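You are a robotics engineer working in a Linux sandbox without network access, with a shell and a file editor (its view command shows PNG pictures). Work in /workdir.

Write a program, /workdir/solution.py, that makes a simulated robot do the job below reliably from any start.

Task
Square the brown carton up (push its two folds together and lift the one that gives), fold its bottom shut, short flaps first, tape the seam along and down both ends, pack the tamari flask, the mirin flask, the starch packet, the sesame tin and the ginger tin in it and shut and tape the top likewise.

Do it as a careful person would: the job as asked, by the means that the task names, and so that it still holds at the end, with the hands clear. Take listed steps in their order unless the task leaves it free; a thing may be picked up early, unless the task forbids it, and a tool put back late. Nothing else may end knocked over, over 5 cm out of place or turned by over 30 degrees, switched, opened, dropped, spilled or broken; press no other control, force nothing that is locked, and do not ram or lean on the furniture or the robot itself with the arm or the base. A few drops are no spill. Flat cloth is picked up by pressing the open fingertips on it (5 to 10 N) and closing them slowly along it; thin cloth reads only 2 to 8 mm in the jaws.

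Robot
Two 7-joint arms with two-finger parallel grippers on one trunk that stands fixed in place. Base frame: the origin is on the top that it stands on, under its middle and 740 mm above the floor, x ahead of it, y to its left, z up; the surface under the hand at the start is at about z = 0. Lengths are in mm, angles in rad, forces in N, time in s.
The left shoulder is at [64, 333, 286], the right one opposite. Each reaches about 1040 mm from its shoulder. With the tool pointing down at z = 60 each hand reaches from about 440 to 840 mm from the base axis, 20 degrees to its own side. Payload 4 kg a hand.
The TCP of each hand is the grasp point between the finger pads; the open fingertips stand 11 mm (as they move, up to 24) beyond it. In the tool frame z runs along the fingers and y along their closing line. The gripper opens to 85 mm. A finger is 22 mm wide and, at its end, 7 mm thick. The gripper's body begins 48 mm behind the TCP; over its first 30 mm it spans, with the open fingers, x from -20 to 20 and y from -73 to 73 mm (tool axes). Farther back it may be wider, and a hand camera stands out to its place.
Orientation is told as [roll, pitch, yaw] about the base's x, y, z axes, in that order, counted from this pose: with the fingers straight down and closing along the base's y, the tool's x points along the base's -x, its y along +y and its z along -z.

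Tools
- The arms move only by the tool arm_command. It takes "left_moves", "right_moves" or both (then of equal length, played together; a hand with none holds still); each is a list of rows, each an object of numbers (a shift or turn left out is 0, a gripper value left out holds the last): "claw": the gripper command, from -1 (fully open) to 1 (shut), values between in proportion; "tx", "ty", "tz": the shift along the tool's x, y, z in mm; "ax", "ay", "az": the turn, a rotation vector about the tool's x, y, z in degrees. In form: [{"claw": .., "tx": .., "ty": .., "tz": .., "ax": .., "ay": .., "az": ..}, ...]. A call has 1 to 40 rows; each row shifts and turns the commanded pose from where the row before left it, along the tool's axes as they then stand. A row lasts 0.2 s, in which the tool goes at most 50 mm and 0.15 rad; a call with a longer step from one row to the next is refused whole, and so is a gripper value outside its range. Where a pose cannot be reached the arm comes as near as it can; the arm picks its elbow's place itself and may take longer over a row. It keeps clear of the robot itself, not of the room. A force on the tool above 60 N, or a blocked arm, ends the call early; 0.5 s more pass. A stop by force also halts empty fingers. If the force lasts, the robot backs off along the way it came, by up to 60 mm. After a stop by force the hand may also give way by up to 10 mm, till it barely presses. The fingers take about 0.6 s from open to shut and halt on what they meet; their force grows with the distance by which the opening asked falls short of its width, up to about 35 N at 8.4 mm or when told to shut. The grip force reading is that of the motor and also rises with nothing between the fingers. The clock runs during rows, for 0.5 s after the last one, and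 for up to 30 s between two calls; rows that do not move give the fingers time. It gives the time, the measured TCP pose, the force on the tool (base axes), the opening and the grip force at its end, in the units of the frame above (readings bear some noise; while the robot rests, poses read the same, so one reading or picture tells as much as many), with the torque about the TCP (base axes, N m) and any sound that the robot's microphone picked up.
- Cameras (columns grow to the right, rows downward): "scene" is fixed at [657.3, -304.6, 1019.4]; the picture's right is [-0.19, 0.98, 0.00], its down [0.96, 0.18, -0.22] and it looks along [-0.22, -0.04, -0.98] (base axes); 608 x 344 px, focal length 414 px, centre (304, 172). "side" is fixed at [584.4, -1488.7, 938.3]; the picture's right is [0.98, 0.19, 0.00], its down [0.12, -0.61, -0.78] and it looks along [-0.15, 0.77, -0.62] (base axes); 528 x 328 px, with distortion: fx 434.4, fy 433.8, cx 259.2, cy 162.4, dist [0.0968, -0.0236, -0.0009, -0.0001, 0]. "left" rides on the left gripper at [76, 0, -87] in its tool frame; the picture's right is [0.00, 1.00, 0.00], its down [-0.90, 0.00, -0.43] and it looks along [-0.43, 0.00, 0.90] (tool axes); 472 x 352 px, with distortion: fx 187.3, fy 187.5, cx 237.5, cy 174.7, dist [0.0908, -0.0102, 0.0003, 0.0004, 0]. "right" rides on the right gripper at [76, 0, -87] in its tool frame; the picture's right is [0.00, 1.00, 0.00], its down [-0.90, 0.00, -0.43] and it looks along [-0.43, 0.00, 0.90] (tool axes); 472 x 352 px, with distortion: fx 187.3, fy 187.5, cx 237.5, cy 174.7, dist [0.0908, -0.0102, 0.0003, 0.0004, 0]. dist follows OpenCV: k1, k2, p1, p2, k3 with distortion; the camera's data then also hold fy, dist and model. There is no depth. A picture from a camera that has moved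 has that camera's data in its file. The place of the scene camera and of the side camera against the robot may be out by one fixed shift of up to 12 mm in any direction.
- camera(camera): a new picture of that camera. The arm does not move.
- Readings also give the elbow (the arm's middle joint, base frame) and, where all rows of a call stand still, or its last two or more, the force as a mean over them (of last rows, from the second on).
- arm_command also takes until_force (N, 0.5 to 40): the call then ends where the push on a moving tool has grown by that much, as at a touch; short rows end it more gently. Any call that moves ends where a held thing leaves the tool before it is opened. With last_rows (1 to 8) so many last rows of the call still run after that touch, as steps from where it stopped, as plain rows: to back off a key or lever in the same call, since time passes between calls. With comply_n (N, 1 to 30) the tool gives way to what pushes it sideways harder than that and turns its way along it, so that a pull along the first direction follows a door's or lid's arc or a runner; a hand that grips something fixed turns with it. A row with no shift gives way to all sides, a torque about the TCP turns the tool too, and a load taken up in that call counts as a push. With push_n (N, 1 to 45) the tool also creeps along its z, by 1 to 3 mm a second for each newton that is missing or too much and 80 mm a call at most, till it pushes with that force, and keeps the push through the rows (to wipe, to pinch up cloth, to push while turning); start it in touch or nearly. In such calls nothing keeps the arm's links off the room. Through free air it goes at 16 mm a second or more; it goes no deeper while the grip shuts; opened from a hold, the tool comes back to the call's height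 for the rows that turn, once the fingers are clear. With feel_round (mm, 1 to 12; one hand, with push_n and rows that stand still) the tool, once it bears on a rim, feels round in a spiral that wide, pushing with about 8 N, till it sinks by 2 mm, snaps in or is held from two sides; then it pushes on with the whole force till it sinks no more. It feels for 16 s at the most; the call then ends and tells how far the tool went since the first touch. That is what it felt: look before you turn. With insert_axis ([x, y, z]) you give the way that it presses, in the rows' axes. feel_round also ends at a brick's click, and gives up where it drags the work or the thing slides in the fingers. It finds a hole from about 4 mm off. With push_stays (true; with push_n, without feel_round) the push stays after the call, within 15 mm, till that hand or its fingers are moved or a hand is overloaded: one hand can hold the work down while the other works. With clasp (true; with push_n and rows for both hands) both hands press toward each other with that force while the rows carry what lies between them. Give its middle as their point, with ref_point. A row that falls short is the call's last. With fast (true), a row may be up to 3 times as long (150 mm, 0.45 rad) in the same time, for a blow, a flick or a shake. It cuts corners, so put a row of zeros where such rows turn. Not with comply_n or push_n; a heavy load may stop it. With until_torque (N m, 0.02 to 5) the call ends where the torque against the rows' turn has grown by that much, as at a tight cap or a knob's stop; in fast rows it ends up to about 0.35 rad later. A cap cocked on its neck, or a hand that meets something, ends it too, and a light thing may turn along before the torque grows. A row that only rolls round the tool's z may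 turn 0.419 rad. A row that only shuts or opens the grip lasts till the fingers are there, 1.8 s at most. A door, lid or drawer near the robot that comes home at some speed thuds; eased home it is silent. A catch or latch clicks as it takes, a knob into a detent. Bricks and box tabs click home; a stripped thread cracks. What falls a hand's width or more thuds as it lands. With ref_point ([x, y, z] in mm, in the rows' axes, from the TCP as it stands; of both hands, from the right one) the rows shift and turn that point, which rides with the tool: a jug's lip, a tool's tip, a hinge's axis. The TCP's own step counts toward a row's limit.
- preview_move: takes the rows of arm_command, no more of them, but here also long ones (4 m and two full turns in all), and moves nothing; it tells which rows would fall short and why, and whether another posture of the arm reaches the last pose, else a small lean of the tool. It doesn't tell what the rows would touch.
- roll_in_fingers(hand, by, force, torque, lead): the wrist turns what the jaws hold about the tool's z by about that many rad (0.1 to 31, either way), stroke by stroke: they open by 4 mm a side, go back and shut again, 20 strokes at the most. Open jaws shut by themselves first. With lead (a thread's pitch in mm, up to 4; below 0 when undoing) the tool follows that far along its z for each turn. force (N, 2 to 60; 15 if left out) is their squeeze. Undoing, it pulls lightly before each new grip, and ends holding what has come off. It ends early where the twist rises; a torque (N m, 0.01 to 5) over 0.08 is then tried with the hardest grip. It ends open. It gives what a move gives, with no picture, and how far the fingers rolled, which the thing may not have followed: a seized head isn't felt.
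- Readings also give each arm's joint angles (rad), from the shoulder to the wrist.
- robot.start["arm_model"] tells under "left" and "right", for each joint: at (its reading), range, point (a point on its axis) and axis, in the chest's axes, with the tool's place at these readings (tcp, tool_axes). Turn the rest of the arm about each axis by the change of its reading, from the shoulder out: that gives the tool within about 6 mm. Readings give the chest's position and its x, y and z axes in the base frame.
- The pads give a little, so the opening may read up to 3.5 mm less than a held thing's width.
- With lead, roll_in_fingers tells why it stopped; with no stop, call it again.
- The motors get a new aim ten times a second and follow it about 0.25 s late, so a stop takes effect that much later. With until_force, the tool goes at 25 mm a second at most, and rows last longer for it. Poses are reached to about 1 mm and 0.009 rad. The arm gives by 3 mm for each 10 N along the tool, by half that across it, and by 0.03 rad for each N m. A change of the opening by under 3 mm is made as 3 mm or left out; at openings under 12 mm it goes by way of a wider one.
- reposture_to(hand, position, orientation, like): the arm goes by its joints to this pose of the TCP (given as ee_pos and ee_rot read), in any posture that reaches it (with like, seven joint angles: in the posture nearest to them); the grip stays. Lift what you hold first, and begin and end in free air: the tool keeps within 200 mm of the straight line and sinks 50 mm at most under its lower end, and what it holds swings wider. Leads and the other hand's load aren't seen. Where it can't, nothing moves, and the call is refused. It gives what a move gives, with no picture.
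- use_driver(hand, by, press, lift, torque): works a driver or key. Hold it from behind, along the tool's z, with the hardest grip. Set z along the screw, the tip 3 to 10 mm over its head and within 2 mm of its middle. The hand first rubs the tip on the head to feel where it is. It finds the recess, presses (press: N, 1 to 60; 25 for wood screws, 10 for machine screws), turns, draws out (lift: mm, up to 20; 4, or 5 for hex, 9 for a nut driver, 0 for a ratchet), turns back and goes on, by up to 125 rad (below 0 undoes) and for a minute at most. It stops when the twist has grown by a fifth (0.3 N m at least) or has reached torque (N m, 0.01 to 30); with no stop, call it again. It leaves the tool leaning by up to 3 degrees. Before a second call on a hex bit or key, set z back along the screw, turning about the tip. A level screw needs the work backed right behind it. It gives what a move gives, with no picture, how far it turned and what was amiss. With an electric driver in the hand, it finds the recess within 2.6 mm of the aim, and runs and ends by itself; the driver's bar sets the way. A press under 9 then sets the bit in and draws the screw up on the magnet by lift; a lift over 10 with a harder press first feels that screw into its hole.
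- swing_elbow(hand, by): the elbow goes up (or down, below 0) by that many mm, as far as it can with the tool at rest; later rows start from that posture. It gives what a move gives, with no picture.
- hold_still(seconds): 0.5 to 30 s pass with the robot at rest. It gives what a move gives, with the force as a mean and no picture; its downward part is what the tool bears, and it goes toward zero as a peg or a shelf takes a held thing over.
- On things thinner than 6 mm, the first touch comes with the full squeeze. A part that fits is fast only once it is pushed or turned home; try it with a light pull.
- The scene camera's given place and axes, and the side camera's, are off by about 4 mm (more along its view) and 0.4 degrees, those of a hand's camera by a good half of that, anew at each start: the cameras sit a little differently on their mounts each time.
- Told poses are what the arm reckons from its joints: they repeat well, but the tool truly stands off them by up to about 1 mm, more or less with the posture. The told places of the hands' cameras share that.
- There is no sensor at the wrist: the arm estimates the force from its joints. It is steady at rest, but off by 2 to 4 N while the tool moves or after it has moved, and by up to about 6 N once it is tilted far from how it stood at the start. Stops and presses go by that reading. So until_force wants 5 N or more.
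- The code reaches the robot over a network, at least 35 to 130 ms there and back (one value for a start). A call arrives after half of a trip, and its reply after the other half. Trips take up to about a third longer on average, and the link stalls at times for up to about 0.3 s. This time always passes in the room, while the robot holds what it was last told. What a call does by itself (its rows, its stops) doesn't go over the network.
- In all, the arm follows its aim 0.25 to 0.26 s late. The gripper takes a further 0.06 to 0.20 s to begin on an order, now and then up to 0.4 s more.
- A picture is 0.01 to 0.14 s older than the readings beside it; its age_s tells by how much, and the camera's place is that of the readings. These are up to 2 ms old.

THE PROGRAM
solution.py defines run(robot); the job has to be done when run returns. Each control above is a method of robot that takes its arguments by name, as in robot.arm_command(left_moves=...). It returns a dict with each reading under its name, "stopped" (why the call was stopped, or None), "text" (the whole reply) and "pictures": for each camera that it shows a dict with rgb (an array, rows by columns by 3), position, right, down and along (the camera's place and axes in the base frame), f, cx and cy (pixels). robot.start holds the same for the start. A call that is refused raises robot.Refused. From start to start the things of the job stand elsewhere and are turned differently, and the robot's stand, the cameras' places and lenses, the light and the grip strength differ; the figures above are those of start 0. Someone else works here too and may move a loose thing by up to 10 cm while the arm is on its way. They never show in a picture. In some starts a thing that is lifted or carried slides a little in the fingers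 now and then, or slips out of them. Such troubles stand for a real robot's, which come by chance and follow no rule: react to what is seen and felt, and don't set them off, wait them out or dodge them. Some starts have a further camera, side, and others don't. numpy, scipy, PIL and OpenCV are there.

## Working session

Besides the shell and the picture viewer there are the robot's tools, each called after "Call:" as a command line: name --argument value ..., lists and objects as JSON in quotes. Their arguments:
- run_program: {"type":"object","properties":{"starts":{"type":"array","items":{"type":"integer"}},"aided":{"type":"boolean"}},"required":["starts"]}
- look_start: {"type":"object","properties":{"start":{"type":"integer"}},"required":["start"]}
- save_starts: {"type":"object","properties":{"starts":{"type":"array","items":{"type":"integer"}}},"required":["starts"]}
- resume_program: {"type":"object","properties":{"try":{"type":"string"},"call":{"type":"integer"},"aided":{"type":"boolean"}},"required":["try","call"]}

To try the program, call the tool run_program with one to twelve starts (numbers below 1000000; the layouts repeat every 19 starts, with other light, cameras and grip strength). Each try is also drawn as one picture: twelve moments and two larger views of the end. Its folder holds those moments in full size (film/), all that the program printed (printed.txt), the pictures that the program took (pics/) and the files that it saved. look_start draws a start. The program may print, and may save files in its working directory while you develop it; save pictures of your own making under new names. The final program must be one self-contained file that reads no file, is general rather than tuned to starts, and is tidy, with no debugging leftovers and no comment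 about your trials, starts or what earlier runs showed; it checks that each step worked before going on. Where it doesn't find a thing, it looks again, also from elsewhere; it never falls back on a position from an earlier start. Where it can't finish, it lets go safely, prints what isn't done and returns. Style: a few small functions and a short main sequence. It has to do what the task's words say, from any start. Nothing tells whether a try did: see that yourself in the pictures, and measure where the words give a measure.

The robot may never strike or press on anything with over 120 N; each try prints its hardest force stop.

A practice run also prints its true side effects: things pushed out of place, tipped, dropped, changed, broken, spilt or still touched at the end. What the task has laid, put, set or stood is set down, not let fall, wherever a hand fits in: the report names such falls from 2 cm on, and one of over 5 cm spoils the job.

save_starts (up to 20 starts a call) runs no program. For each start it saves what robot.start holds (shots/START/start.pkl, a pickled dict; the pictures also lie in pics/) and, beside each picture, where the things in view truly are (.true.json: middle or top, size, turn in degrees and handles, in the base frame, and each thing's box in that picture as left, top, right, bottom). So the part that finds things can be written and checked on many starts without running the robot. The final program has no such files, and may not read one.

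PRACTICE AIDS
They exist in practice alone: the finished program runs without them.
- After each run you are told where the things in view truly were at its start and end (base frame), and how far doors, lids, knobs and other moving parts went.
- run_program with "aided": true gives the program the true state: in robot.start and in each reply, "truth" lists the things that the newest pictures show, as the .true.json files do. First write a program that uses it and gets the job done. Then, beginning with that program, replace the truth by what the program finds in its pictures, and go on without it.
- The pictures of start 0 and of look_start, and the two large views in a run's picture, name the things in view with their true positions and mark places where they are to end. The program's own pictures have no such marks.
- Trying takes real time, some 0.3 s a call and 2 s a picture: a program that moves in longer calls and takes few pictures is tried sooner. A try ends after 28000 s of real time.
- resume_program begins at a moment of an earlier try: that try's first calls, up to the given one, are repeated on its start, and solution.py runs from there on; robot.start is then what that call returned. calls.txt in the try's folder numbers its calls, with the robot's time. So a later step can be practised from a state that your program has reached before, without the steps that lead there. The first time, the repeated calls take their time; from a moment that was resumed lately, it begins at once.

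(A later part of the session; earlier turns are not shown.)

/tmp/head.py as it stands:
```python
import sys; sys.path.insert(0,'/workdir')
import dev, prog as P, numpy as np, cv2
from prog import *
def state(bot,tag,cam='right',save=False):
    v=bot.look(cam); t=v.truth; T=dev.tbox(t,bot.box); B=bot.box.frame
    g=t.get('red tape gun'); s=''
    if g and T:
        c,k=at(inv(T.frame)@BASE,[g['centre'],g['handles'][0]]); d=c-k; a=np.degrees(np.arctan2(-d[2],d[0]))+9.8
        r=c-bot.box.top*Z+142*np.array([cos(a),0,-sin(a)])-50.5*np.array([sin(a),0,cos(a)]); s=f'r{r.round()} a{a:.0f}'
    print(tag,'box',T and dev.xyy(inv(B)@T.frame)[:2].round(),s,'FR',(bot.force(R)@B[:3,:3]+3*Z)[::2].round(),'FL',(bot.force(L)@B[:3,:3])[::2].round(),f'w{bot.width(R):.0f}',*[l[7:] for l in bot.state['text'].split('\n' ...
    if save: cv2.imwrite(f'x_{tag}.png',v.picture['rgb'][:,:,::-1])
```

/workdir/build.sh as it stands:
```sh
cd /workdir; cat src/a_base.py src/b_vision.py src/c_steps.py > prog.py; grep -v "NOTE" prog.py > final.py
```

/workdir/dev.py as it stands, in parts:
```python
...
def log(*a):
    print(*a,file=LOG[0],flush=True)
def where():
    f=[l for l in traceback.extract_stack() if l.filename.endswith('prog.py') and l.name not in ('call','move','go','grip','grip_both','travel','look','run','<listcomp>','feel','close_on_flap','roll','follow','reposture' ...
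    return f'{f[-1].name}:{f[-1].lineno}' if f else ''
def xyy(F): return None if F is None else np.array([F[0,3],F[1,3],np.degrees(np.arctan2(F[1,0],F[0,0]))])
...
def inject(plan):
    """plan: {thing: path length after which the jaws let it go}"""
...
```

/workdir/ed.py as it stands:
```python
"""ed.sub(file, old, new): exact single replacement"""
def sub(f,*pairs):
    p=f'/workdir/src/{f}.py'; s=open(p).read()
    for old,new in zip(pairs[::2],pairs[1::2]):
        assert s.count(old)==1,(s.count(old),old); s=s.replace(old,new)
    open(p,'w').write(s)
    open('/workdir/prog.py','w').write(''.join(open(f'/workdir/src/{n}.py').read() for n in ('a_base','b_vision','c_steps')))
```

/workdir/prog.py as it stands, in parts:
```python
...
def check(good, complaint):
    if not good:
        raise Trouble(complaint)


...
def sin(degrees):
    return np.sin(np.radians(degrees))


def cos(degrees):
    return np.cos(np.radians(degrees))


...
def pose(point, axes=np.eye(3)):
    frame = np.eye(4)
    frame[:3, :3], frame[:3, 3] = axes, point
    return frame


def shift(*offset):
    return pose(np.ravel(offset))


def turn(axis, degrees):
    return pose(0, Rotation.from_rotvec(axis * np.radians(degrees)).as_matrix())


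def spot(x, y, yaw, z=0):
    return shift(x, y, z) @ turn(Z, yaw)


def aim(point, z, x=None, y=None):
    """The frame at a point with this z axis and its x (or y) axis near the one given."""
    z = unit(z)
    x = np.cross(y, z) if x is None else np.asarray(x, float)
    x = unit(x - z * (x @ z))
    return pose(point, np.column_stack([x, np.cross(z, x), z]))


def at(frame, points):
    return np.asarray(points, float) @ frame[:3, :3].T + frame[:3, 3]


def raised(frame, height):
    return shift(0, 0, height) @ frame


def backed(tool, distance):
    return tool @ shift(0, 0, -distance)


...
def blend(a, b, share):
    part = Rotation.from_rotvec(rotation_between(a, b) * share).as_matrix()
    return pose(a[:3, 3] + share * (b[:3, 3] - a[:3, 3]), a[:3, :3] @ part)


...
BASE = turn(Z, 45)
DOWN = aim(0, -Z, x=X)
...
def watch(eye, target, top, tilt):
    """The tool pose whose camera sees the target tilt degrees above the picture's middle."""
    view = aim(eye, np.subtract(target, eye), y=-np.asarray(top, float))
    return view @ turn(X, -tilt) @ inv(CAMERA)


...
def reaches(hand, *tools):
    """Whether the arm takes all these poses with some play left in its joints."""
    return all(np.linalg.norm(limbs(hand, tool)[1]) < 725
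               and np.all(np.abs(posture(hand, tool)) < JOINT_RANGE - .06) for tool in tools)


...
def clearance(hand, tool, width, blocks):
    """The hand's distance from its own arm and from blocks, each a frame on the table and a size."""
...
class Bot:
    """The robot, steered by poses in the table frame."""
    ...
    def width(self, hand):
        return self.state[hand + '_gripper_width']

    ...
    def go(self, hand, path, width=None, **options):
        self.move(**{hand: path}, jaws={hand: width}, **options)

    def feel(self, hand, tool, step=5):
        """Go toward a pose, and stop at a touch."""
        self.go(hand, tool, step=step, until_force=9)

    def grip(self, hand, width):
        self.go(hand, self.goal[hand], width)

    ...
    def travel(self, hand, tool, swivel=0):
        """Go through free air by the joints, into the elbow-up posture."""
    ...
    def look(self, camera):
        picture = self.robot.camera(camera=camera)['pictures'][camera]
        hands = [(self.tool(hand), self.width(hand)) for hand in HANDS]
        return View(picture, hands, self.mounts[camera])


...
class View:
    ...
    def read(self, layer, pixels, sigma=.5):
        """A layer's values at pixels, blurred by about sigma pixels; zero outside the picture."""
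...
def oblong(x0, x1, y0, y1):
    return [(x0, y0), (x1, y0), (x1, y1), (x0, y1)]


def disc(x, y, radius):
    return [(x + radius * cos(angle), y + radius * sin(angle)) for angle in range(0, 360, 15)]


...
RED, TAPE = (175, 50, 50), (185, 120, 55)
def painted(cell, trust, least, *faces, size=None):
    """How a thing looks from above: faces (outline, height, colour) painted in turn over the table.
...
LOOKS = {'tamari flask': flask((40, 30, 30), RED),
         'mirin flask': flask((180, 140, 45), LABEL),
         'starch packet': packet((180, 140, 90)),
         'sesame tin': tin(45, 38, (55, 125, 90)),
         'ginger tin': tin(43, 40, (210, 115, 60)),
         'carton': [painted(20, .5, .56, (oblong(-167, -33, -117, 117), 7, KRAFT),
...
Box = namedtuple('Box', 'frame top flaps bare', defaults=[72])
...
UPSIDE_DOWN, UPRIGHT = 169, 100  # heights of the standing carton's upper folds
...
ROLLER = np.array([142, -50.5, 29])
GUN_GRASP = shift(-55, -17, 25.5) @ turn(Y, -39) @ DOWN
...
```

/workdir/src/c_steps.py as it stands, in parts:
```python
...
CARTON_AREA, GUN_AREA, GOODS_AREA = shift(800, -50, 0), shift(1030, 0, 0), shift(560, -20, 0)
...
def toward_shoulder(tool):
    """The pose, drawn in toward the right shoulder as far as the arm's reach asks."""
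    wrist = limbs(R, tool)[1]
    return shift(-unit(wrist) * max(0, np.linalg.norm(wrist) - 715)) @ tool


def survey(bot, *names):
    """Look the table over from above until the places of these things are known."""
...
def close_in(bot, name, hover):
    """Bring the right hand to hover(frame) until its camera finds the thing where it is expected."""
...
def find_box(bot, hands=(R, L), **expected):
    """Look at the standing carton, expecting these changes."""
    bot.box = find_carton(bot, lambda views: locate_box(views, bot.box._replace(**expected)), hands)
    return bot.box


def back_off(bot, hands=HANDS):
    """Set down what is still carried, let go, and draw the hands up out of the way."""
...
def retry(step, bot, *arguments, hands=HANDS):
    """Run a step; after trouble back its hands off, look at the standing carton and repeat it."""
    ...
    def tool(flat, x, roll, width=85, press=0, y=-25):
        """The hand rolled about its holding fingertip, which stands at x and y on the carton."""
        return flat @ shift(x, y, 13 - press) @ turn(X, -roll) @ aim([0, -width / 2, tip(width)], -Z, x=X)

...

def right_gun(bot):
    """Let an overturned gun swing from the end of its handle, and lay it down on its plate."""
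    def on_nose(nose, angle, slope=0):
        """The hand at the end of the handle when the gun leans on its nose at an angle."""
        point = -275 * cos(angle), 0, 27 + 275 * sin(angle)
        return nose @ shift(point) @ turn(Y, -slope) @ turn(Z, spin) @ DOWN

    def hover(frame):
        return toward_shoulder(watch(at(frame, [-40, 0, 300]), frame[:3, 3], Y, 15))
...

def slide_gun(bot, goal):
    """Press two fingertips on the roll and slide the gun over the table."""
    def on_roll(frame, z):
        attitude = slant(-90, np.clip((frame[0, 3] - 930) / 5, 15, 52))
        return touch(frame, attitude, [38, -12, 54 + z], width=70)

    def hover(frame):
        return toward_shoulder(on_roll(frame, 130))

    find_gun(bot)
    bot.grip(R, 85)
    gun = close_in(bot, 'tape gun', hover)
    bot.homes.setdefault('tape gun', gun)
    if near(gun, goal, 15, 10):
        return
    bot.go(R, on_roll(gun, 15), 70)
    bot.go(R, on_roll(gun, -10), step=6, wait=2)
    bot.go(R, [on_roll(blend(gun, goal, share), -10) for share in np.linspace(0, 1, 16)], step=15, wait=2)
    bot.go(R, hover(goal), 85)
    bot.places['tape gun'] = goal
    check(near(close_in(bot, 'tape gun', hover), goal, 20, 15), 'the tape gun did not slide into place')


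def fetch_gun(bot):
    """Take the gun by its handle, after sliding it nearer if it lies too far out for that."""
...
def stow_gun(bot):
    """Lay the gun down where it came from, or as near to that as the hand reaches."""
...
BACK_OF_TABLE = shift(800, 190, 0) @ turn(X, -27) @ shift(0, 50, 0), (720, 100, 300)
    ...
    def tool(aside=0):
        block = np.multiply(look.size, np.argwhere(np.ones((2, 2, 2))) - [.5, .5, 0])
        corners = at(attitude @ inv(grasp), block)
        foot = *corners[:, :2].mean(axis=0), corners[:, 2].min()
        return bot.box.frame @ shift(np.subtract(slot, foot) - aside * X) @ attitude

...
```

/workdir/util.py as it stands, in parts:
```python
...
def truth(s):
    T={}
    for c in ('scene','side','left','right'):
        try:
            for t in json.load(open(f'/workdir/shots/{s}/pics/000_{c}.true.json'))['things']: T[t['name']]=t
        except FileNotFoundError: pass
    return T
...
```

View /workdir/v/a.png

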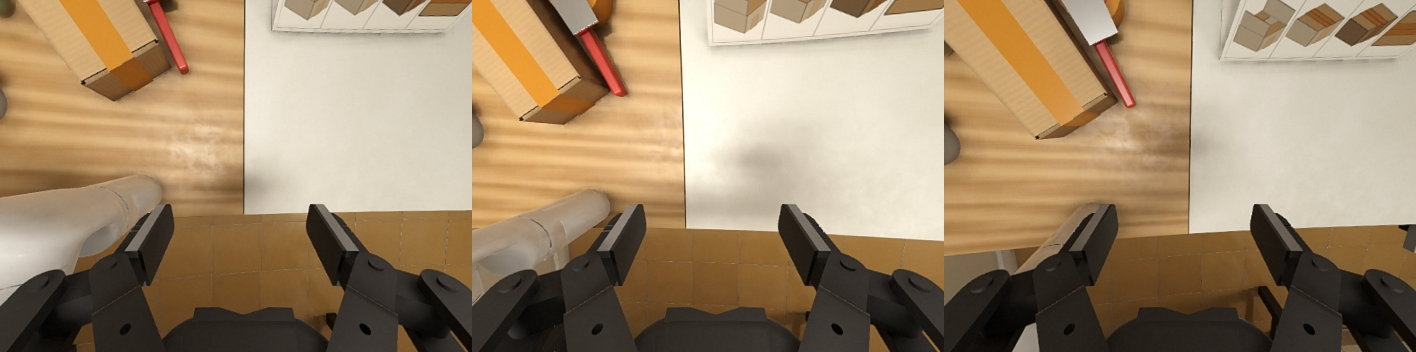

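```bash
cd /workdir; python - <<'E'
s=open('src/c_steps.py').read()
a=s.index('def right_gun(bot):'); b=s.index('def slide_gun(bot, goal):')
new='''def is_overturned(bot):
    return bot.looks['tape gun'] is not LOOKS['tape gun'][0]


def rescue_gun(bot):
    """Let a fallen gun swing from the end of its handle, and lay it on its plate in the open."""
    def on_nose(nose, angle, slope, spin):
        """The hand at the end of the handle when the gun leans on its nose at an angle."""
        point = -275 * cos(angle), 0, 27 + 275 * sin(angle)
        return nose @ shift(point) @ turn(Y, -slope) @ turn(Z, spin) @ DOWN

    def lift(slope, spin):
        nose = gun @ shift(145, 17 if is_overturned(bot) else -17, 0)
        return [on_nose(nose @ shift(-135 * share, 0, 0), 90 * share, slope * (1 - share), spin)
                for share in np.linspace(0, 1, 10)]

    def room(choice):
        carton = bot.box.frame, (208, 148, bot.box.top + 70 * cos(min(np.abs(bot.box.flaps))))
        return min(10, clearance(R, lift(*choice)[0], 50, [carton, BACK_OF_TABLE]))

    def hover(frame):
        return toward_shoulder(watch(at(frame, [-40, 0, 390]), frame[:3, 3], Y, 15))

    gun = close_in(bot, 'tape gun', hover)
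    choices = [(slope, spin) for slope in (0, 25, -25, 50) for spin in (0, 180)
               if reaches(R, *lift(slope, spin))]
    check(choices, 'the tape gun lies out of reach')
    slope, spin = max(choices, key=room)
    grasp, *path = lift(slope, spin)
    del bot.places['tape gun']
    bot.travel(R, toward_shoulder(raised(backed(grasp, 70), 170)))
    bot.go(R, backed(grasp, 70), 50)
    bot.feel(R, grasp)
    bot.grip(R, 19.5)
    bot.carrying = 'fallen gun'
    bot.go(R, [*path, raised(path[-1], 45)], step=15, wait=4)
    bot.grip(R, 0)
    check(18 < bot.width(R) < 27, 'the handle of the tape gun is not between the fingers')
    lay = partial(on_nose, spot(860, 110, 90), spin=spin + 180 * is_overturned(bot))
    bot.travel(R, shift(840, -20, 350) @ DOWN)
    bot.travel(R, raised(lay(50, 50), 110))
    bot.go(R, lay(50, 50), step=15)
    bot.grip(R, 19.5)
    bot.go(R, [lay(angle, angle) for angle in range(44, 0, -5)], step=12)
    bot.carrying = None
    bot.grip(R, 55)
    bot.go(R, raised(bot.goal[R], 100), 85)


def find_gun(bot):
    """Where the gun lies; one that has fallen over or among other things is rescued first."""
    if 'tape gun' not in bot.places:
        survey(bot, 'tape gun')
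    if is_overturned(bot) or bot.places['tape gun'][0, 3] < 760:
        rescue_gun(bot)
        survey(bot, 'tape gun')
        check(not is_overturned(bot), 'the tape gun lies overturned')
    return bot.places['tape gun']


def clear_up(bot):
    """Get the gun out of the way if it has fallen."""
    if 'tape gun' in bot.homes and 'tape gun' not in bot.places:
        find_gun(bot)
        find_box(bot)


'''
open('src/c_steps.py','w').write(s[:a]+new+s[b:])
E
cat > e_tmp.py <<'E'
from ed import sub
sub('c_steps','''CARTON_AREA, GUN_AREA, GOODS_AREA = shift(800, -50, 0), shift(1030, 0, 0), shift(560, -20, 0)
''','''CARTON_AREA, GUN_AREA = shift(800, -50, 0), shift(1030, 0, 0)
GOODS_AREA, WORK_AREA = shift(560, -20, 0), shift(460, 170, 0)
''','''for area in (GOODS_AREA, CARTON_AREA) if area''','''for area in (GOODS_AREA, WORK_AREA, CARTON_AREA) if area''',
'''    """Fold the upper flaps, short ones first, and tape the seam."""
''','''    """Fold the upper flaps, short ones first, and tape the seam."""
    clear_up(bot)
''','''    start, aloft, end = raised(bot.box.frame, 89)''','''    retry(clear_up, bot)
    start, aloft, end = raised(bot.box.frame, 89)''')
sub('b_vision','''                              (disc(142, -50.5, 11.5), 55, (45, 45, 45)))],
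         'overturned gun': [painted(14, .8, .85, (oblong(-150, -40, 8, 28), 38, RED),
                                    (disc(36.5, -9.5, 54), 54, TAPE), (disc(36.5, -9.5, 38), 54, RED),
                                    ([(-41, -20), (64, -21), (148, 52), (-41, 35)], 58, (220, 220, 220)))]}
''','''                              (disc(142, -50.5, 11.5), 55, (45, 45, 45))),
                      painted(14, .8, .85, (oblong(-150, -40, 8, 28), 38, RED),
                              (disc(36.5, -9.5, 54), 54, TAPE), (disc(36.5, -9.5, 38), 54, RED),
                              ([(-41, -20), (64, -21), (148, 52), (-41, 35)], 58, (220, 220, 220)))]}
''')
E
python e_tmp.py; sh build.sh; python -c "import prog"; grep -n "hold_seam\|gun_grasp\|run_tape:.*R\[\|stow_gun" runs/110_start434/log.txt | cut -c1-110 | sed -n '3,6p;22,40p'; grep "locate_box.*90 90\|locate .*tape gun" runs/110_start434/log.txt | cut -c1-140; tail -32 runs/110_start434/log.txt | grep -v held_gun | cut -c1-90 | head -24
```

```text
120:   #125 gun_grasp:1127 locate_held_gun q0.70 [-55.7 -17.   25.9] a39.0 [-56.3 -17.   25.5] a38.7
122:#127 345s run_tape:1165 R[182. 246. 429.] e1 F[ 1.7 -2.1  0.3] w22.0 
123:   #129 gun_grasp:1127 locate_held_gun q0.76 [-55.2 -17.   24.7] a39.4 [-55.7 -17.   25.1] a39.4
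124:#130 348s run_tape:1167 R[178. 253. 323.] e1 F[ 1.8 -1.3 -0.6] w22.0 
143:#163 395s stow_gun:1143 R[967. -80.  48.] e2 F[ 0.3  1.4 -1.5] w22.0 
144:#164 398s stow_gun:1144 R[967. -81.  25.] e4 F[-1.7  2.5  5.7] w22.0 
145:#165 400s stow_gun:1146 R[967. -82.  25.] e3 F[-0.6  1.1 -0.1] w54.7 
146:#166 402s stow_gun:1147 R[ 964. -119.  189.] e2 F[-1.1  1.3  0.3] w54.7 
   #103 find_box:723 locate_box q0.53 [247.9 141.3 120. ] [90 90 88 90] err [ 0.9 -1.   0. ] [ 0.  0. -2. -0.] [[186.  103.9 119. ] yaw -60.
   #108 survey:683 locate q0.45 tape gun   [1004.1   -8.7   90.6] False 
   #111 close_in:699 locate q0.64 tape gun   [1004.7   -7.4   89.8] err [ 0.4  0.1 -0.2] 
   #116 close_in:699 locate q0.63 tape gun   [950.2 -25.2  90. ] err [ 0.9  0.8 -0. ] 
   #119 close_in:699 locate q0.52 tape gun   [949.5 -26.2  90. ] err [-0.1  1.6 -0. ] 
   #172 find_box:723 locate_box q0.53 [247.4 136.4 118.8] [90 90 90 88] err [-0.6  0.5 -1.2] [ 0.  0. -0. -2.] [[185.3 101.8 119. ] yaw -60.
#127 345s run_tape:1165 R[182. 246. 429.] e1 F[ 1.7 -2.1  0.3] w22.0 
#130 348s run_tape:1167 R[178. 253. 323.] e1 F[ 1.8 -1.3 -0.6] w22.0 
#132 351s run_tape:1168 R[189. 233. 324.] e2 F[-0.6  2.7  1. ] w22.0 heard: rip 
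#134 356s run_tape:1169 R[214. 189. 380.] e7 F[ 1.3  2.9 15.7] w22.0 heard: rip, rip, rip 
#136 358s run_tape:1170 L[134. 120. 252.] e1 F[ 0.4 -2.2 -0.7] w85.1 
#139 362s run_tape:1172 R[295.  52. 353.] e4 F[-0.6 -0.3 12.4] w22.8 heard: rip, rip 
#142 367s run_tape:1174 R[367. -71. 297.] e3 F[1.8 0.2 8.8] w22.8 heard: rip, rip, rip 
#144 370s run_tape:1175 L[223. 177. 182.] e7 F[-2.7  0.3 14.5] w85.5 
#146 373s run_tape:1176 R[ 390. -109.  293.] e1 F[ 0.6  0.6 -1.9] w22.0 heard: rip 
#148 375s run_tape:1178 R[ 379. -103.  282.] e1 F[ 1.9 -1.9 -0.5] w22.0 
#150 377s run_tape:1180 R[377. -98. 283.] e0 F[ 2.1 -5.2  0. ] w22.0 heard: rip 
#152 380s run_tape:1181 R[376. -98. 251.] e0 F[ 1.9 -5.6  1.2] w22.0 heard: rip 
#154 383s run_tape:1183 R[346. -43. 302.] e2 F[ 3.3 -7.2  0.6] w22.4 heard: snap 
#156 386s run_tape:1184 R[378. -99. 402.] e2 F[ 0.5 -0.6 -1.6] w22.4 
#158 388s run_tape:1186 L[188. 156. 332.] e1 F[-0.3 -1.  -0.5] w85.1 
#160 390s stow_gun:1140 R[520.  40. 298.] e2 F[-0.1 -0.8 -0.9] w22.4 
#161 393s stow_gun:1141 R[817. -75. 195.] e1 F[ 0.2  1.5 -3.7] w22.0 
#163 395s stow_gun:1143 R[967. -80.  48.] e2 F[ 0.3  1.4 -1.5] w22.0 
#164 398s stow_gun:1144 R[967. -81.  25.] e4 F[-1.7  2.5  5.7] w22.0 
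#165 400s stow_gun:1146 R[967. -82.  25.] e3 F[-0.6  1.1 -0.1] w54.7 
#166 402s stow_gun:1147 R[ 964. -119.  189.] e2 F[-1.1  1.3  0.3] w54.7 
#167 403s find_box:723 R[ 965. -120.  189.] e3 F[-1.6  0.3  0.5] w84.7 
#168 412s find_box:723 R[341. 101. 368.] e0 F[1.3 0.8 2.1] w84.7 
#169 413s find_box:723 L[188. 157. 332.] e1 F[-0.6 -0.8 -0.6] w85.1 
```

```bash
cd /workdir; cat > /tmp/t2.py <<'E'
def gunstate(bot):
    t={}
    for c in ('scene','right','left'): t.update(bot.look(c).truth)
    g=t.get('red tape gun'); return g and (at(BASE,g['centre']).round().tolist(),g['yaw']+45,g['tilt'])
def drops(bot,plan):
    todo={}; dev.inject(todo)
    for way,d in plan:
        try:
            if not bot.carrying: P.fetch_gun(bot)
            b=bot.box; G=lambda x,z,s: b.frame@shift(x,0,b.top+z)@turn(Y,s)@aim(0,-Y,x=X)@shift(-ROLLER)@GUN_GRASP
            ready=G(125,60,80); via=pose([420,120,380],blend(bot.goal[R],ready,.7)[:3,:3])
            if way=='out': todo['tape gun']=d; bot.go(R,[via,ready])
            else: bot.go(R,[via,G(-170,60,50)]); todo['tape gun']=d; P.stow_gun(bot)
        except Trouble as e: print(' ',str(e)[:50])
        P.back_off(bot); P.find_box(bot); print('  lies',gunstate(bot))
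        try: P.retry(P.clear_up,bot); print('  OK',gunstate(bot),dev.xyy(bot.box.frame))
        except Trouble as e: print('  FAIL',e,gunstate(bot)); return
E
cat > /tmp/t1.py <<'E'
def main(robot):
    bot=Bot(robot); bot.box=Box(spot(247.9,141.3,120),UPSIDE_DOWN,(90,)*4); bot.carrying='tape gun'
    bot.homes['tape gun']=spot(1004.7,-7.4,89.8); bot.looks['tape gun']=LOOKS['tape gun'][0]
    drops(bot,[('out',150),('back',260),('out',330),('back',120),('out',480)])
def run(robot): dev.RUN.append('110_start434'); dev.go(robot,main)
E
cat /tmp/head.py /tmp/t2.py /tmp/t1.py > solution.py
```

```text
(no output)
```

Call:
resume_program --try "110_start434" --call 126 --aided true

```text
start 434: the program ran to its end; ended at 640 s after 147 calls; force stops 0; side effects: tape gun is still touched; picture: runs/113_start434/film.png
truly, at the start (base frame, mm): brown carton middle [438.0, -588.0, 2.0], turned -59.0 degrees; tamari flask middle [179.0, -423.0, 17.0], turned 146.0 degrees; brown carton inside top [402.0, -610.0, 74.0], turned -59.0 degrees; mirin flask middle [292.0, -426.0, 17.0], turned -53.0 degrees; starch packet middle [363.0, -367.0, 18.0], turned -59.0 degrees; sesame tin middle [287.0, -304.0, 19.0], turned -45.0 degrees; ginger tin middle [490.0, -398.0, 20.0], turned -13.0 degrees; brown carton left top flap middle [490.0, -521.0, 8.0], turned to 0.0 degrees (shut 90.0, open 0.0); brown carton left wall middle [422.0, -563.0, 8.0], turned to 2.0 degrees (shut 90.0, open 0.0); brown carton front top flap middle [509.0, -545.0, 2.0], turned to 0.0 degrees (shut 90.0, open 0.0); brown carton left bottom flap middle [354.0, -604.0, 8.0], turned to 0.0 degrees (shut 90.0, open 0.0); brown carton front bottom flap middle [366.0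, -632.0, 2.0], turned to 0.0 degrees (shut 90.0, open 0.0); brown carton back top flap middle [582.0, -664.0, 11.0], turned to 0.0 degrees (shut 90.0, open 0.0); brown carton back wall middle [511.0, -708.0, 11.0], turned to 178.0 degrees (shut 90.0, open 0.0); carton leaflet middle [762.0, -354.0, 133.0], turned -41.0 degrees; brown carton back bottom flap middle [439.0, -751.0, 11.0], turned to 0.0 degrees (shut 90.0, open 0.0)
truly, at the end (base frame, mm): brown carton middle [198.0, -53.0, 119.0], turned -108.0 degrees; tamari flask middle [179.0, -423.0, 17.0], turned 146.0 degrees; brown carton inside top [266.0, -76.0, 161.0], turned -108.0 degrees; mirin flask middle [258.0, -434.0, 17.0], turned -66.0 degrees; starch packet middle [291.0, -377.0, 18.0], turned -93.0 degrees; sesame tin middle [287.0, -304.0, 19.0], turned -45.0 degrees; ginger tin middle [474.0, -364.0, 20.0], turned 21.0 degrees; red tape gun middle [579.0, -629.0, 195.0], turned -25.0 degrees; brown carton left bottom flap middle [285.0, -16.0, 164.0], turned to 88.6 degrees (shut 90.0, open 0.0); brown carton front bottom flap middle [225.0, -62.0, 189.0], turned to 53.0 degrees (shut 90.0, open 0.0); brown carton back bottom flap middle [306.0, -95.0, 189.0], turned to 52.9 degrees (shut 90.0, open 0.0); brown carton left wall middle [298.0, 18.0, 119.0], turned to 87.5 degrees (shut 90.0, open 0.0); brown carton right bottom flap middle [246.0, -142.0, 164.0], turned to 88.6 degrees (shut 90.0, open 0.0); brown carton back wall middle [333.0, -104.0, 119.0], turned to 92.5 degrees (shut 90.0, open 0.0); brown carton left top flap middle [298.0, 18.0, 39.0], turned to -1.0 degrees (shut 90.0, open 0.0); brown carton right wall middle [233.0, -176.0, 119.0], turned to 87.5 degrees (shut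 90.0, open 0.0)
truly, parts that move: brown carton left top flap turns from 90 (shut) to 0 (open) degrees: 0 at the start, -1.1 to 0 on the way, -1 at the end; brown carton left wall turns from 90 (shut) to 0 (open) degrees: 2 at the start, 2 to 134.1 on the way, 87.5 at the end; brown carton front top flap turns from 90 (shut) to 0 (open) degrees: 0 at the start, 0 to 5.7 on the way, 1.5 at the end; brown carton left bottom flap turns from 90 (shut) to 0 (open) degrees: 0 at the start, 0 to 131.4 on the way, 88.6 at the end; brown carton front bottom flap turns from 90 (shut) to 0 (open) degrees: 0 at the start, -2.7 to 90.3 on the way, 53 at the end; brown carton back top flap turns from 90 (shut) to 0 (open) degrees: 0 at the start, -4.2 to 2 on the way, 0.5 at the end; brown carton back wall turns from 90 (shut) to 0 (open) degrees: 178 at the start, 45.8 to 178 on the way, 92.5 at the end; brown carton back bottom flap turns from 90 (shut) to 0 (open) degrees: 0 at the start, -60 to 90.3 on the way, 52.9 at the end
DROP tape gun  [672.  -6. 264.]
  stopped in row 1 (right hand): the held thing left
  lies None
#38 rescue_gun:1081 stopped in row 6 (right hand): the held thing left the tool; the commanded pose is now the measured one
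Trying again: stopped in row 6 (right hand): the held thing left the tool; the commanded pose is now the measured one.
#39 back_off:735 stopped in row 36 (right hand): the force on the tool changed by as much as was asked; the commanded pose now lies on the row's line, as far along as the tool got
#61 rescue_gun:1070 stopped in row 11 (right hand): the force on the tool changed by as much as was asked; the commanded pose now lies on the row's line, as far along as the tool got
Trying again: the right arm finds no way.
#66 back_off:735 stopped in row 10 (right hand): the force on the tool changed by as much as was asked; the commanded pose now lies on the row's line, as far along as the tool got
#88 rescue_gun:1073 stopped in row 33 (right hand): the held thing left the tool; the commanded pose is now the measured one
Trying again: stopped in row 33 (right hand): the held thing left the tool; the commanded pose is now the measured one.
#90 back_off:735 stopped in row 26 (right hand): the force on the tool changed by as much as was asked; the commanded pose now lies on the row's line, as far along as the tool got
  FAIL the right arm finds no way ([854.0, -35.0, 195.0], 20.0, 92)
done
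```

```bash
cd /workdir; grep -v "survey.*R\[\|find_box\|back_off" runs/113_start434/log.txt | cut -c1-150
```

```text
#1 342s  R[672.  -6. 264.] e575 F[-1.1  0.4 -3.3] w22.0 
DROP tape gun  [672.  -6. 264.]
#2 344s  R[673.  -5. 264.] e575 F[-2.5  0.9  1.7] w85.1 heard: thud 
#3 346s  R[673.  -5. 264.] e575 F[-2.5  0.9  2. ] w0.0 
TROUBLE  stopped in row 1 (right hand): the held thing left the tool
   #21 survey:684 locate q-0.31 tape gun [-31. -42.]  None False 
   #25 survey:684 locate q0.42 tape gun [ 42. -12.]  [693.4  64.5  68. ] False 
#26 400s close_in:699 R[683. -21. 286.] e0 F[-0.5  0.2 -0.5] w85.1 
   #27 close_in:700 locate q0.56 tape gun [ 56. -11.]  [693.5  64.   68.7] err [ 0.1  0.9 -0.3] 
#28 403s rescue_gun:1068 R[662. -64. 267.] e0 F[0.1 0.2 0.5] w85.1 
#29 404s rescue_gun:1069 R[662. -63.  97.] e0 F[0.6 1.6 0.8] w50.5 
#30 407s rescue_gun:1070 R[662. -64.  27.] e0 F[0.1 1.3 1.8] w50.5 
#31 409s rescue_gun:1071 R[662. -64.  28.] e1 F[-0.1  0.8  1.8] w22.0 
#32 416s rescue_gun:1073 R[713.  68. 347.] e1 F[ 1.1  1.4 -1.7] w22.0 
#33 418s rescue_gun:1074 R[714.  68. 347.] e1 F[ 1.8  1.8 -2.1] w22.0 
#34 421s rescue_gun:1077 R[840. -20. 350.] e0 F[-0.4  1.6 -3.2] w22.0 
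#35 428s rescue_gun:1078 R[861. -68. 348.] e0 F[-0.6  1.5 -4. ] w22.0 
#36 431s rescue_gun:1079 R[861. -67. 241.] e4 F[ 0.1 -2.1  3.7] w23.9 
#37 433s rescue_gun:1080 R[861. -66. 242.] e5 F[ 1.8  1.7 -3.7] w23.9 
#38 434s rescue_gun:1081 R[ 860. -105.  198.] e0 F[-1.5  1.1  0.8] w17.5 stopped in row 6 (right hand): the held thing left the tool; the commanded po
TROUBLE rescue_gun:1081 stopped in row 6 (right hand): the held thing left the tool; the commanded pose is now the measured one
   #52 survey:684 locate q-0.44 tape gun [-44. -46.]  None False 
   #56 survey:684 locate q0.11 tape gun [-38.  11.]  [681.6  46.2  38.6] False 
#57 484s close_in:699 R[659. -31. 287.] e0 F[1.7 1.3 1.7] w84.7 
   #58 close_in:700 locate q0.32 tape gun [-43.  32.]  [682.8  45.8  39. ] err [ 0.4 -1.3  1. ] 
#59 489s rescue_gun:1068 R[571. -23. 267.] e0 F[1.3 1.4 1.2] w84.7 
#60 491s rescue_gun:1069 R[571. -23.  97.] e1 F[1.1 2.4 1. ] w50.2 
#61 494s rescue_gun:1070 R[571. -23.  51.] e0 F[3.  0.1 2.1] w50.2 stopped in row 11 (right hand): the force on the tool changed by as much as was ask
#62 495s rescue_gun:1071 R[572. -22.  52.] e2 F[2.2 1.2 6.5] w22.0 
#63 502s rescue_gun:1073 R[679.  68. 346.] e3 F[ 0.6  0.9 -1.8] w22.8 
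#64 503s rescue_gun:1074 R[679.  68. 346.] e3 F[ 1.6  1.3 -1.7] w22.4 
#65 505s rescue_gun:1077 R[841. -21. 350.] e0 F[ 0.4  0.8 -2.5] w22.4 
rescue_gun:1078 TROUBLE a move was refused: it found no way there; nothing moved
rescue_gun:1078 TROUBLE a move was refused: it found no way there; nothing moved
rescue_gun:1078 TROUBLE a move was refused: it found no way there; nothing moved
rescue_gun:1078 TROUBLE a move was refused: it found no way there; nothing moved
rescue_gun:1078 TROUBLE a move was refused: it found no way there; nothing moved
rescue_gun:1078 TROUBLE a move was refused: it found no way there; nothing moved
rescue_gun:1078 TROUBLE a move was refused: it found no way there; nothing moved
rescue_gun:1078 TROUBLE a move was refused: it found no way there; nothing moved
rescue_gun:1078 TROUBLE a move was refused: it found no way there; nothing moved
rescue_gun:1078 TROUBLE a move was refused: it found no way there; nothing moved
rescue_gun:1078 TROUBLE a move was refused: it found no way there; nothing moved
rescue_gun:1078 TROUBLE a move was refused: it found no way there; nothing moved
TROUBLE rescue_gun:1078 the right arm finds no way
   #77 survey:684 locate q-0.45 tape gun [-45. -46.]  None False 
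   #81 survey:684 locate q0.14 tape gun [-41.  14.]  [673.5   7.9  42.9] False 
#82 540s close_in:699 R[652. -71. 287.] e0 F[-0.1  0.3  1.7] w85.1 
   #83 close_in:700 locate q0.31 tape gun [-44.  31.]  [675.    7.7  43.3] err [ 0.8 -0.8  1.3] 
#84 544s rescue_gun:1068 R[569. -69. 268.] e0 F[1.7 3.4 1.2] w85.1 
#85 546s rescue_gun:1069 R[569. -69.  97.] e0 F[1.9 0.8 1.8] w50.5 
#86 549s rescue_gun:1070 R[569. -69.  27.] e0 F[0.1 2.3 2.8] w50.5 
#87 551s rescue_gun:1071 R[568. -69.  27.] e1 F[-0.   2.4  2.6] w22.0 
#88 558s rescue_gun:1073 R[671.  28. 347.] e0 F[0.5 1.6 2.4] w19.8 stopped in row 33 (right hand): the held thing left the tool; the commanded pose is
TROUBLE rescue_gun:1073 stopped in row 33 (right hand): the held thing left the tool; the commanded pose is now the measured one
   #103 survey:684 locate q-0.48 tape gun [-52. -48.]  None False 
   #107 survey:684 locate q-0.45 tape gun [-52. -45.]  None False 
   #111 survey:684 locate q0.21 tape gun [-44.  21.]  [ 574.6 -108.9   96.2] err [-0.7  0.3 -0.8] 
#112 615s close_in:699 R[ 577. -197.  286.] e0 F[0.5 0.4 1.5] w85.1 
   #113 close_in:700 locate q0.29 tape gun [-49.  29.]  [ 574.6 -108.4   96.4] err [-0.2  0.3 -0.6] 
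#114 617s rescue_gun:1068 R[ 572. -239.  267.] e0 F[ 0.8  0.4 -0.4] w85.1 
#115 618s rescue_gun:1069 R[ 572. -240.   97.] e0 F[ 1.1 -0.6  0.9] w50.2 
#116 622s rescue_gun:1070 R[ 572. -239.   27.] e0 F[ 0.4 -0.4  2.3] w50.2 
#117 623s rescue_gun:1071 R[ 572. -240.   27.] e0 F[ 0.3 -0.3  2.3] w22.0 
#118 631s rescue_gun:1073 R[ 556. -100.  347.] e1 F[ 0.4  1.7 -3.2] w22.0 
#119 632s rescue_gun:1074 R[ 556. -100.  347.] e1 F[ 0.6  0.5 -4.1] w22.0 
#120 638s rescue_gun:1077 R[840. -20. 350.] e0 F[ 0.8  1.5 -2.7] w22.0 
rescue_gun:1078 TROUBLE a move was refused: it found no way there; nothing moved
rescue_gun:1078 TROUBLE a move was refused: it found no way there; nothing moved
rescue_gun:1078 TROUBLE a move was refused: it found no way there; nothing moved
rescue_gun:1078 TROUBLE a move was refused: it found no way there; nothing moved
rescue_gun:1078 TROUBLE a move was refused: it found no way there; nothing moved
rescue_gun:1078 TROUBLE a move was refused: it found no way there; nothing moved
rescue_gun:1078 TROUBLE a move was refused: it found no way there; nothing moved
rescue_gun:1078 TROUBLE a move was refused: it found no way there; nothing moved
rescue_gun:1078 TROUBLE a move was refused: it found no way there; nothing moved
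rescue_gun:1078 TROUBLE a move was refused: it found no way there; nothing moved
rescue_gun:1078 TROUBLE a move was refused: it found no way there; nothing moved
rescue_gun:1078 TROUBLE a move was refused: it found no way there; nothing moved
TROUBLE rescue_gun:1078 the right arm finds no way
```

```bash
cd /workdir; python - <<'E'
s=open('src/c_steps.py').read()
a=s.index('def rescue_gun(bot):'); b=s.index('def clear_up(bot):')
new='''def on_nose(nose, angle, slope, spin):
    """The hand near the end of the handle when the gun leans on its nose at an angle."""
    point = -268 * cos(angle), 0, 268 * sin(angle) + 27 * cos(angle)
    return nose @ shift(point) @ turn(Y, -slope) @ turn(Z, spin) @ DOWN


def hang_gun(bot):
    """Lift a fallen gun so that it swings from its handle; gives the hand's spin for laying it."""
    def lift(slope, spin):
        nose = gun @ shift(148, 17 if is_overturned(bot) else -17, 0)
        return [on_nose(nose @ shift(-135 * share, 0, 0), 80 * share, slope * (1 - share), spin)
                for share in np.linspace(0, 1, 10)]

    def room(choice):
        carton = bot.box.frame, (208, 148, bot.box.top + 70 * cos(min(np.abs(bot.box.flaps))))
        return min(10, clearance(R, lift(*choice)[0], 50, [carton, BACK_OF_TABLE]))

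    def hover(frame):
        return toward_shoulder(watch(at(frame, [-40, 0, 390]), frame[:3, 3], Y, 15))

    gun = close_in(bot, 'tape gun', hover)
    choices = [(slope, spin) for slope in (0, 25, -25, 50) for spin in (0, 180)
               if reaches(R, *lift(slope, spin))]
    check(choices, 'the tape gun lies out of reach')
    slope, spin = max(choices, key=room)
    grasp, *path = lift(slope, spin)
    del bot.places['tape gun']
    bot.travel(R, toward_shoulder(raised(backed(grasp, 70), 170)))
    bot.go(R, backed(grasp, 70), 50)
    bot.feel(R, grasp)
    bot.grip(R, 19.5)
    bot.carrying = 'fallen gun'
    bot.go(R, path, step=15)
    bot.grip(R, 0)
    check(18 < bot.width(R) < 27, 'the handle of the tape gun is not between the fingers')
    bot.go(R, raised(bot.goal[R], 80), step=15)
    return spin + 180 * is_overturned(bot)


def lay_gun(bot, spin):
    """Lay the hanging gun on its plate in the open, dragging its nose so that it leans the right way."""
    def hand(angle, ahead):
        return on_nose(spot(860, 110 + ahead, 90), angle, 0, spin)

    bot.travel(R, shift(840, -20, 350) @ DOWN)
    bot.travel(R, raised(hand(90, -20), 80))
    bot.go(R, [raised(hand(90, -20), 25), hand(80, -10), hand(65, 0)], step=8)
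    bot.grip(R, 19.5)
    bot.go(R, [hand(angle, 0) for angle in range(56, 0, -6)], step=12)
    bot.carrying = None
    bot.grip(R, 55)
    bot.go(R, raised(bot.goal[R], 100), 85)


def find_gun(bot):
    """Where the gun lies; one that has fallen over or among other things is laid ready first."""
    if 'tape gun' not in bot.places:
        survey(bot, 'tape gun')
    if is_overturned(bot) or bot.places['tape gun'][0, 3] < 760:
        lay_gun(bot, hang_gun(bot))
        survey(bot, 'tape gun')
        check(not is_overturned(bot), 'the tape gun lies overturned')
    return bot.places['tape gun']


'''
open('src/c_steps.py','w').write(s[:a]+new+s[b:])
E
sh build.sh; cat >> /tmp/t2.py <<'E'
def trace(bot,names):
    go=Bot.go
    def go2(s,hand,path,*a,**k):
        go(s,hand,path,*a,**k); w=dev.where()
        if w.startswith(names):
            g=s.look(R).truth.get('red tape gun') or s.look('scene').truth.get('red tape gun')
            if g:
                c=at(BASE,g['centre'])-s.tool(R)[:3,3]; dev.log('        gun-hand',c.round(),'d',np.linalg.norm(c).round(),'tilt',g['tilt'])
    Bot.go=go2
E
cat > /tmp/t1.py <<'E'
def main(robot):
    bot=Bot(robot); bot.box=Box(spot(247.9,141.3,120),UPSIDE_DOWN,(88,88,53,53)); bot.lost_hold=True
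    bot.homes['tape gun']=spot(1004.7,-7.4,89.8); bot.places['tape gun']=spot(693,64,68); trace(bot,('hang_gun','lay_gun'))
    for flip in (0,180,0,180):
        try: s=P.hang_gun(bot); P.lay_gun(bot,s+flip); print('spin',s%360,'flip',flip,gunstate(bot))
        except Trouble as e: print(e); P.back_off(bot,[R])
        bot.places['tape gun']=spot(860,-35,90)
def run(robot): dev.RUN.append('110_start434'); dev.go(robot,main)
E
cat /tmp/head.py /tmp/t2.py /tmp/t1.py > solution.py; head -3 runs/113_start434/calls.txt; grep -n -m3 "40[01]\.. s" runs/113_start434/calls.txt
```

```text
1 1.8 s arm_command
2 13.3 s reposture_to
3 14.2 s arm_command
```

```bash
cd /workdir; ls; wc -l src/*.py; cat solution.py | head -80; ls runs | tail -8
```

```text
__pycache__
build.sh
data.py
dev.py
dry.py
dv.py
e_tmp.py
ed.py
ev.sh
faults.py
final.py
final_v1.py
final_v2.py
lg.sh
lib.py
mont.py
old
pics
plan.py
prog.py
runs
shots
solution.py
src
src_v1
src_v2
start0
steps.py
tm.py
util.py
v
whole.py
  302 src/a_base.py
  348 src/b_vision.py
  797 src/c_steps.py
 1447 total
import sys; sys.path.insert(0,'/workdir')
import dev, prog as P, numpy as np, cv2
from prog import *
def state(bot,tag,cam='right',save=False):
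    v=bot.look(cam); t=v.truth; T=dev.tbox(t,bot.box); B=bot.box.frame
    g=t.get('red tape gun'); s=''
    if g and T:
        c,k=at(inv(T.frame)@BASE,[g['centre'],g['handles'][0]]); d=c-k; a=np.degrees(np.arctan2(-d[2],d[0]))+9.8
        r=c-bot.box.top*Z+142*np.array([cos(a),0,-sin(a)])-50.5*np.array([sin(a),0,cos(a)]); s=f'r{r.round()} a{a:.0f}'
    print(tag,'box',T and dev.xyy(inv(B)@T.frame)[:2].round(),s,'FR',(bot.force(R)@B[:3,:3]+3*Z)[::2].round(),'FL',(bot.force(L)@B[:3,:3])[::2].round(),f'w{bot.width(R):.0f}',*[l[7:] for l in bot.state['text'].split('\n') if l.startswith('heard')])
    if save: cv2.imwrite(f'x_{tag}.png',v.picture['rgb'][:,:,::-1])
def gunstate(bot):
    t={}
    for c in ('scene','right','left'): t.update(bot.look(c).truth)
    g=t.get('red tape gun'); return g and (at(BASE,g['centre']).round().tolist(),g['yaw']+45,g['tilt'])
def drops(bot,plan):
    todo={}; dev.inject(todo)
    for way,d in plan:
        try:
            if not bot.carrying: P.fetch_gun(bot)
            b=bot.box; G=lambda x,z,s: b.frame@shift(x,0,b.top+z)@turn(Y,s)@aim(0,-Y,x=X)@shift(-ROLLER)@GUN_GRASP
            ready=G(125,60,80); via=pose([420,120,380],blend(bot.goal[R],ready,.7)[:3,:3])
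            if way=='out': todo['tape gun']=d; bot.go(R,[via,ready])
            else: bot.go(R,[via,G(-170,60,50)]); todo['tape gun']=d; P.stow_gun(bot)
        except Trouble as e: print(' ',str(e)[:50])
        P.back_off(bot); P.find_box(bot); print('  lies',gunstate(bot))
        try: P.retry(P.clear_up,bot); print('  OK',gunstate(bot),dev.xyy(bot.box.frame))
        except Trouble as e: print('  FAIL',e,gunstate(bot)); return
def trace(bot,names):
    go=Bot.go
    def go2(s,hand,path,*a,**k):
        go(s,hand,path,*a,**k); w=dev.where()
        if w.startswith(names):
            g=s.look(R).truth.get('red tape gun') or s.look('scene').truth.get('red tape gun')
            if g:
                c=at(BASE,g['centre'])-s.tool(R)[:3,3]; dev.log('        gun-hand',c.round(),'d',np.linalg.norm(c).round(),'tilt',g['tilt'])
    Bot.go=go2
def main(robot):
    bot=Bot(robot); bot.box=Box(spot(247.9,141.3,120),UPSIDE_DOWN,(88,88,53,53)); bot.lost_hold=True
    bot.homes['tape gun']=spot(1004.7,-7.4,89.8); bot.places['tape gun']=spot(693,64,68); trace(bot,('hang_gun','lay_gun'))
    for flip in (0,180,0,180):
        try: s=P.hang_gun(bot); P.lay_gun(bot,s+flip); print('spin',s%360,'flip',flip,gunstate(bot))
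        except Trouble as e: print(e); P.back_off(bot,[R])
        bot.places['tape gun']=spot(860,-35,90)
def run(robot): dev.RUN.append('110_start434'); dev.go(robot,main)
109_start436
109_start437
109_start438
109_start447
110_start434
111_start434
112_start434
113_start434
```

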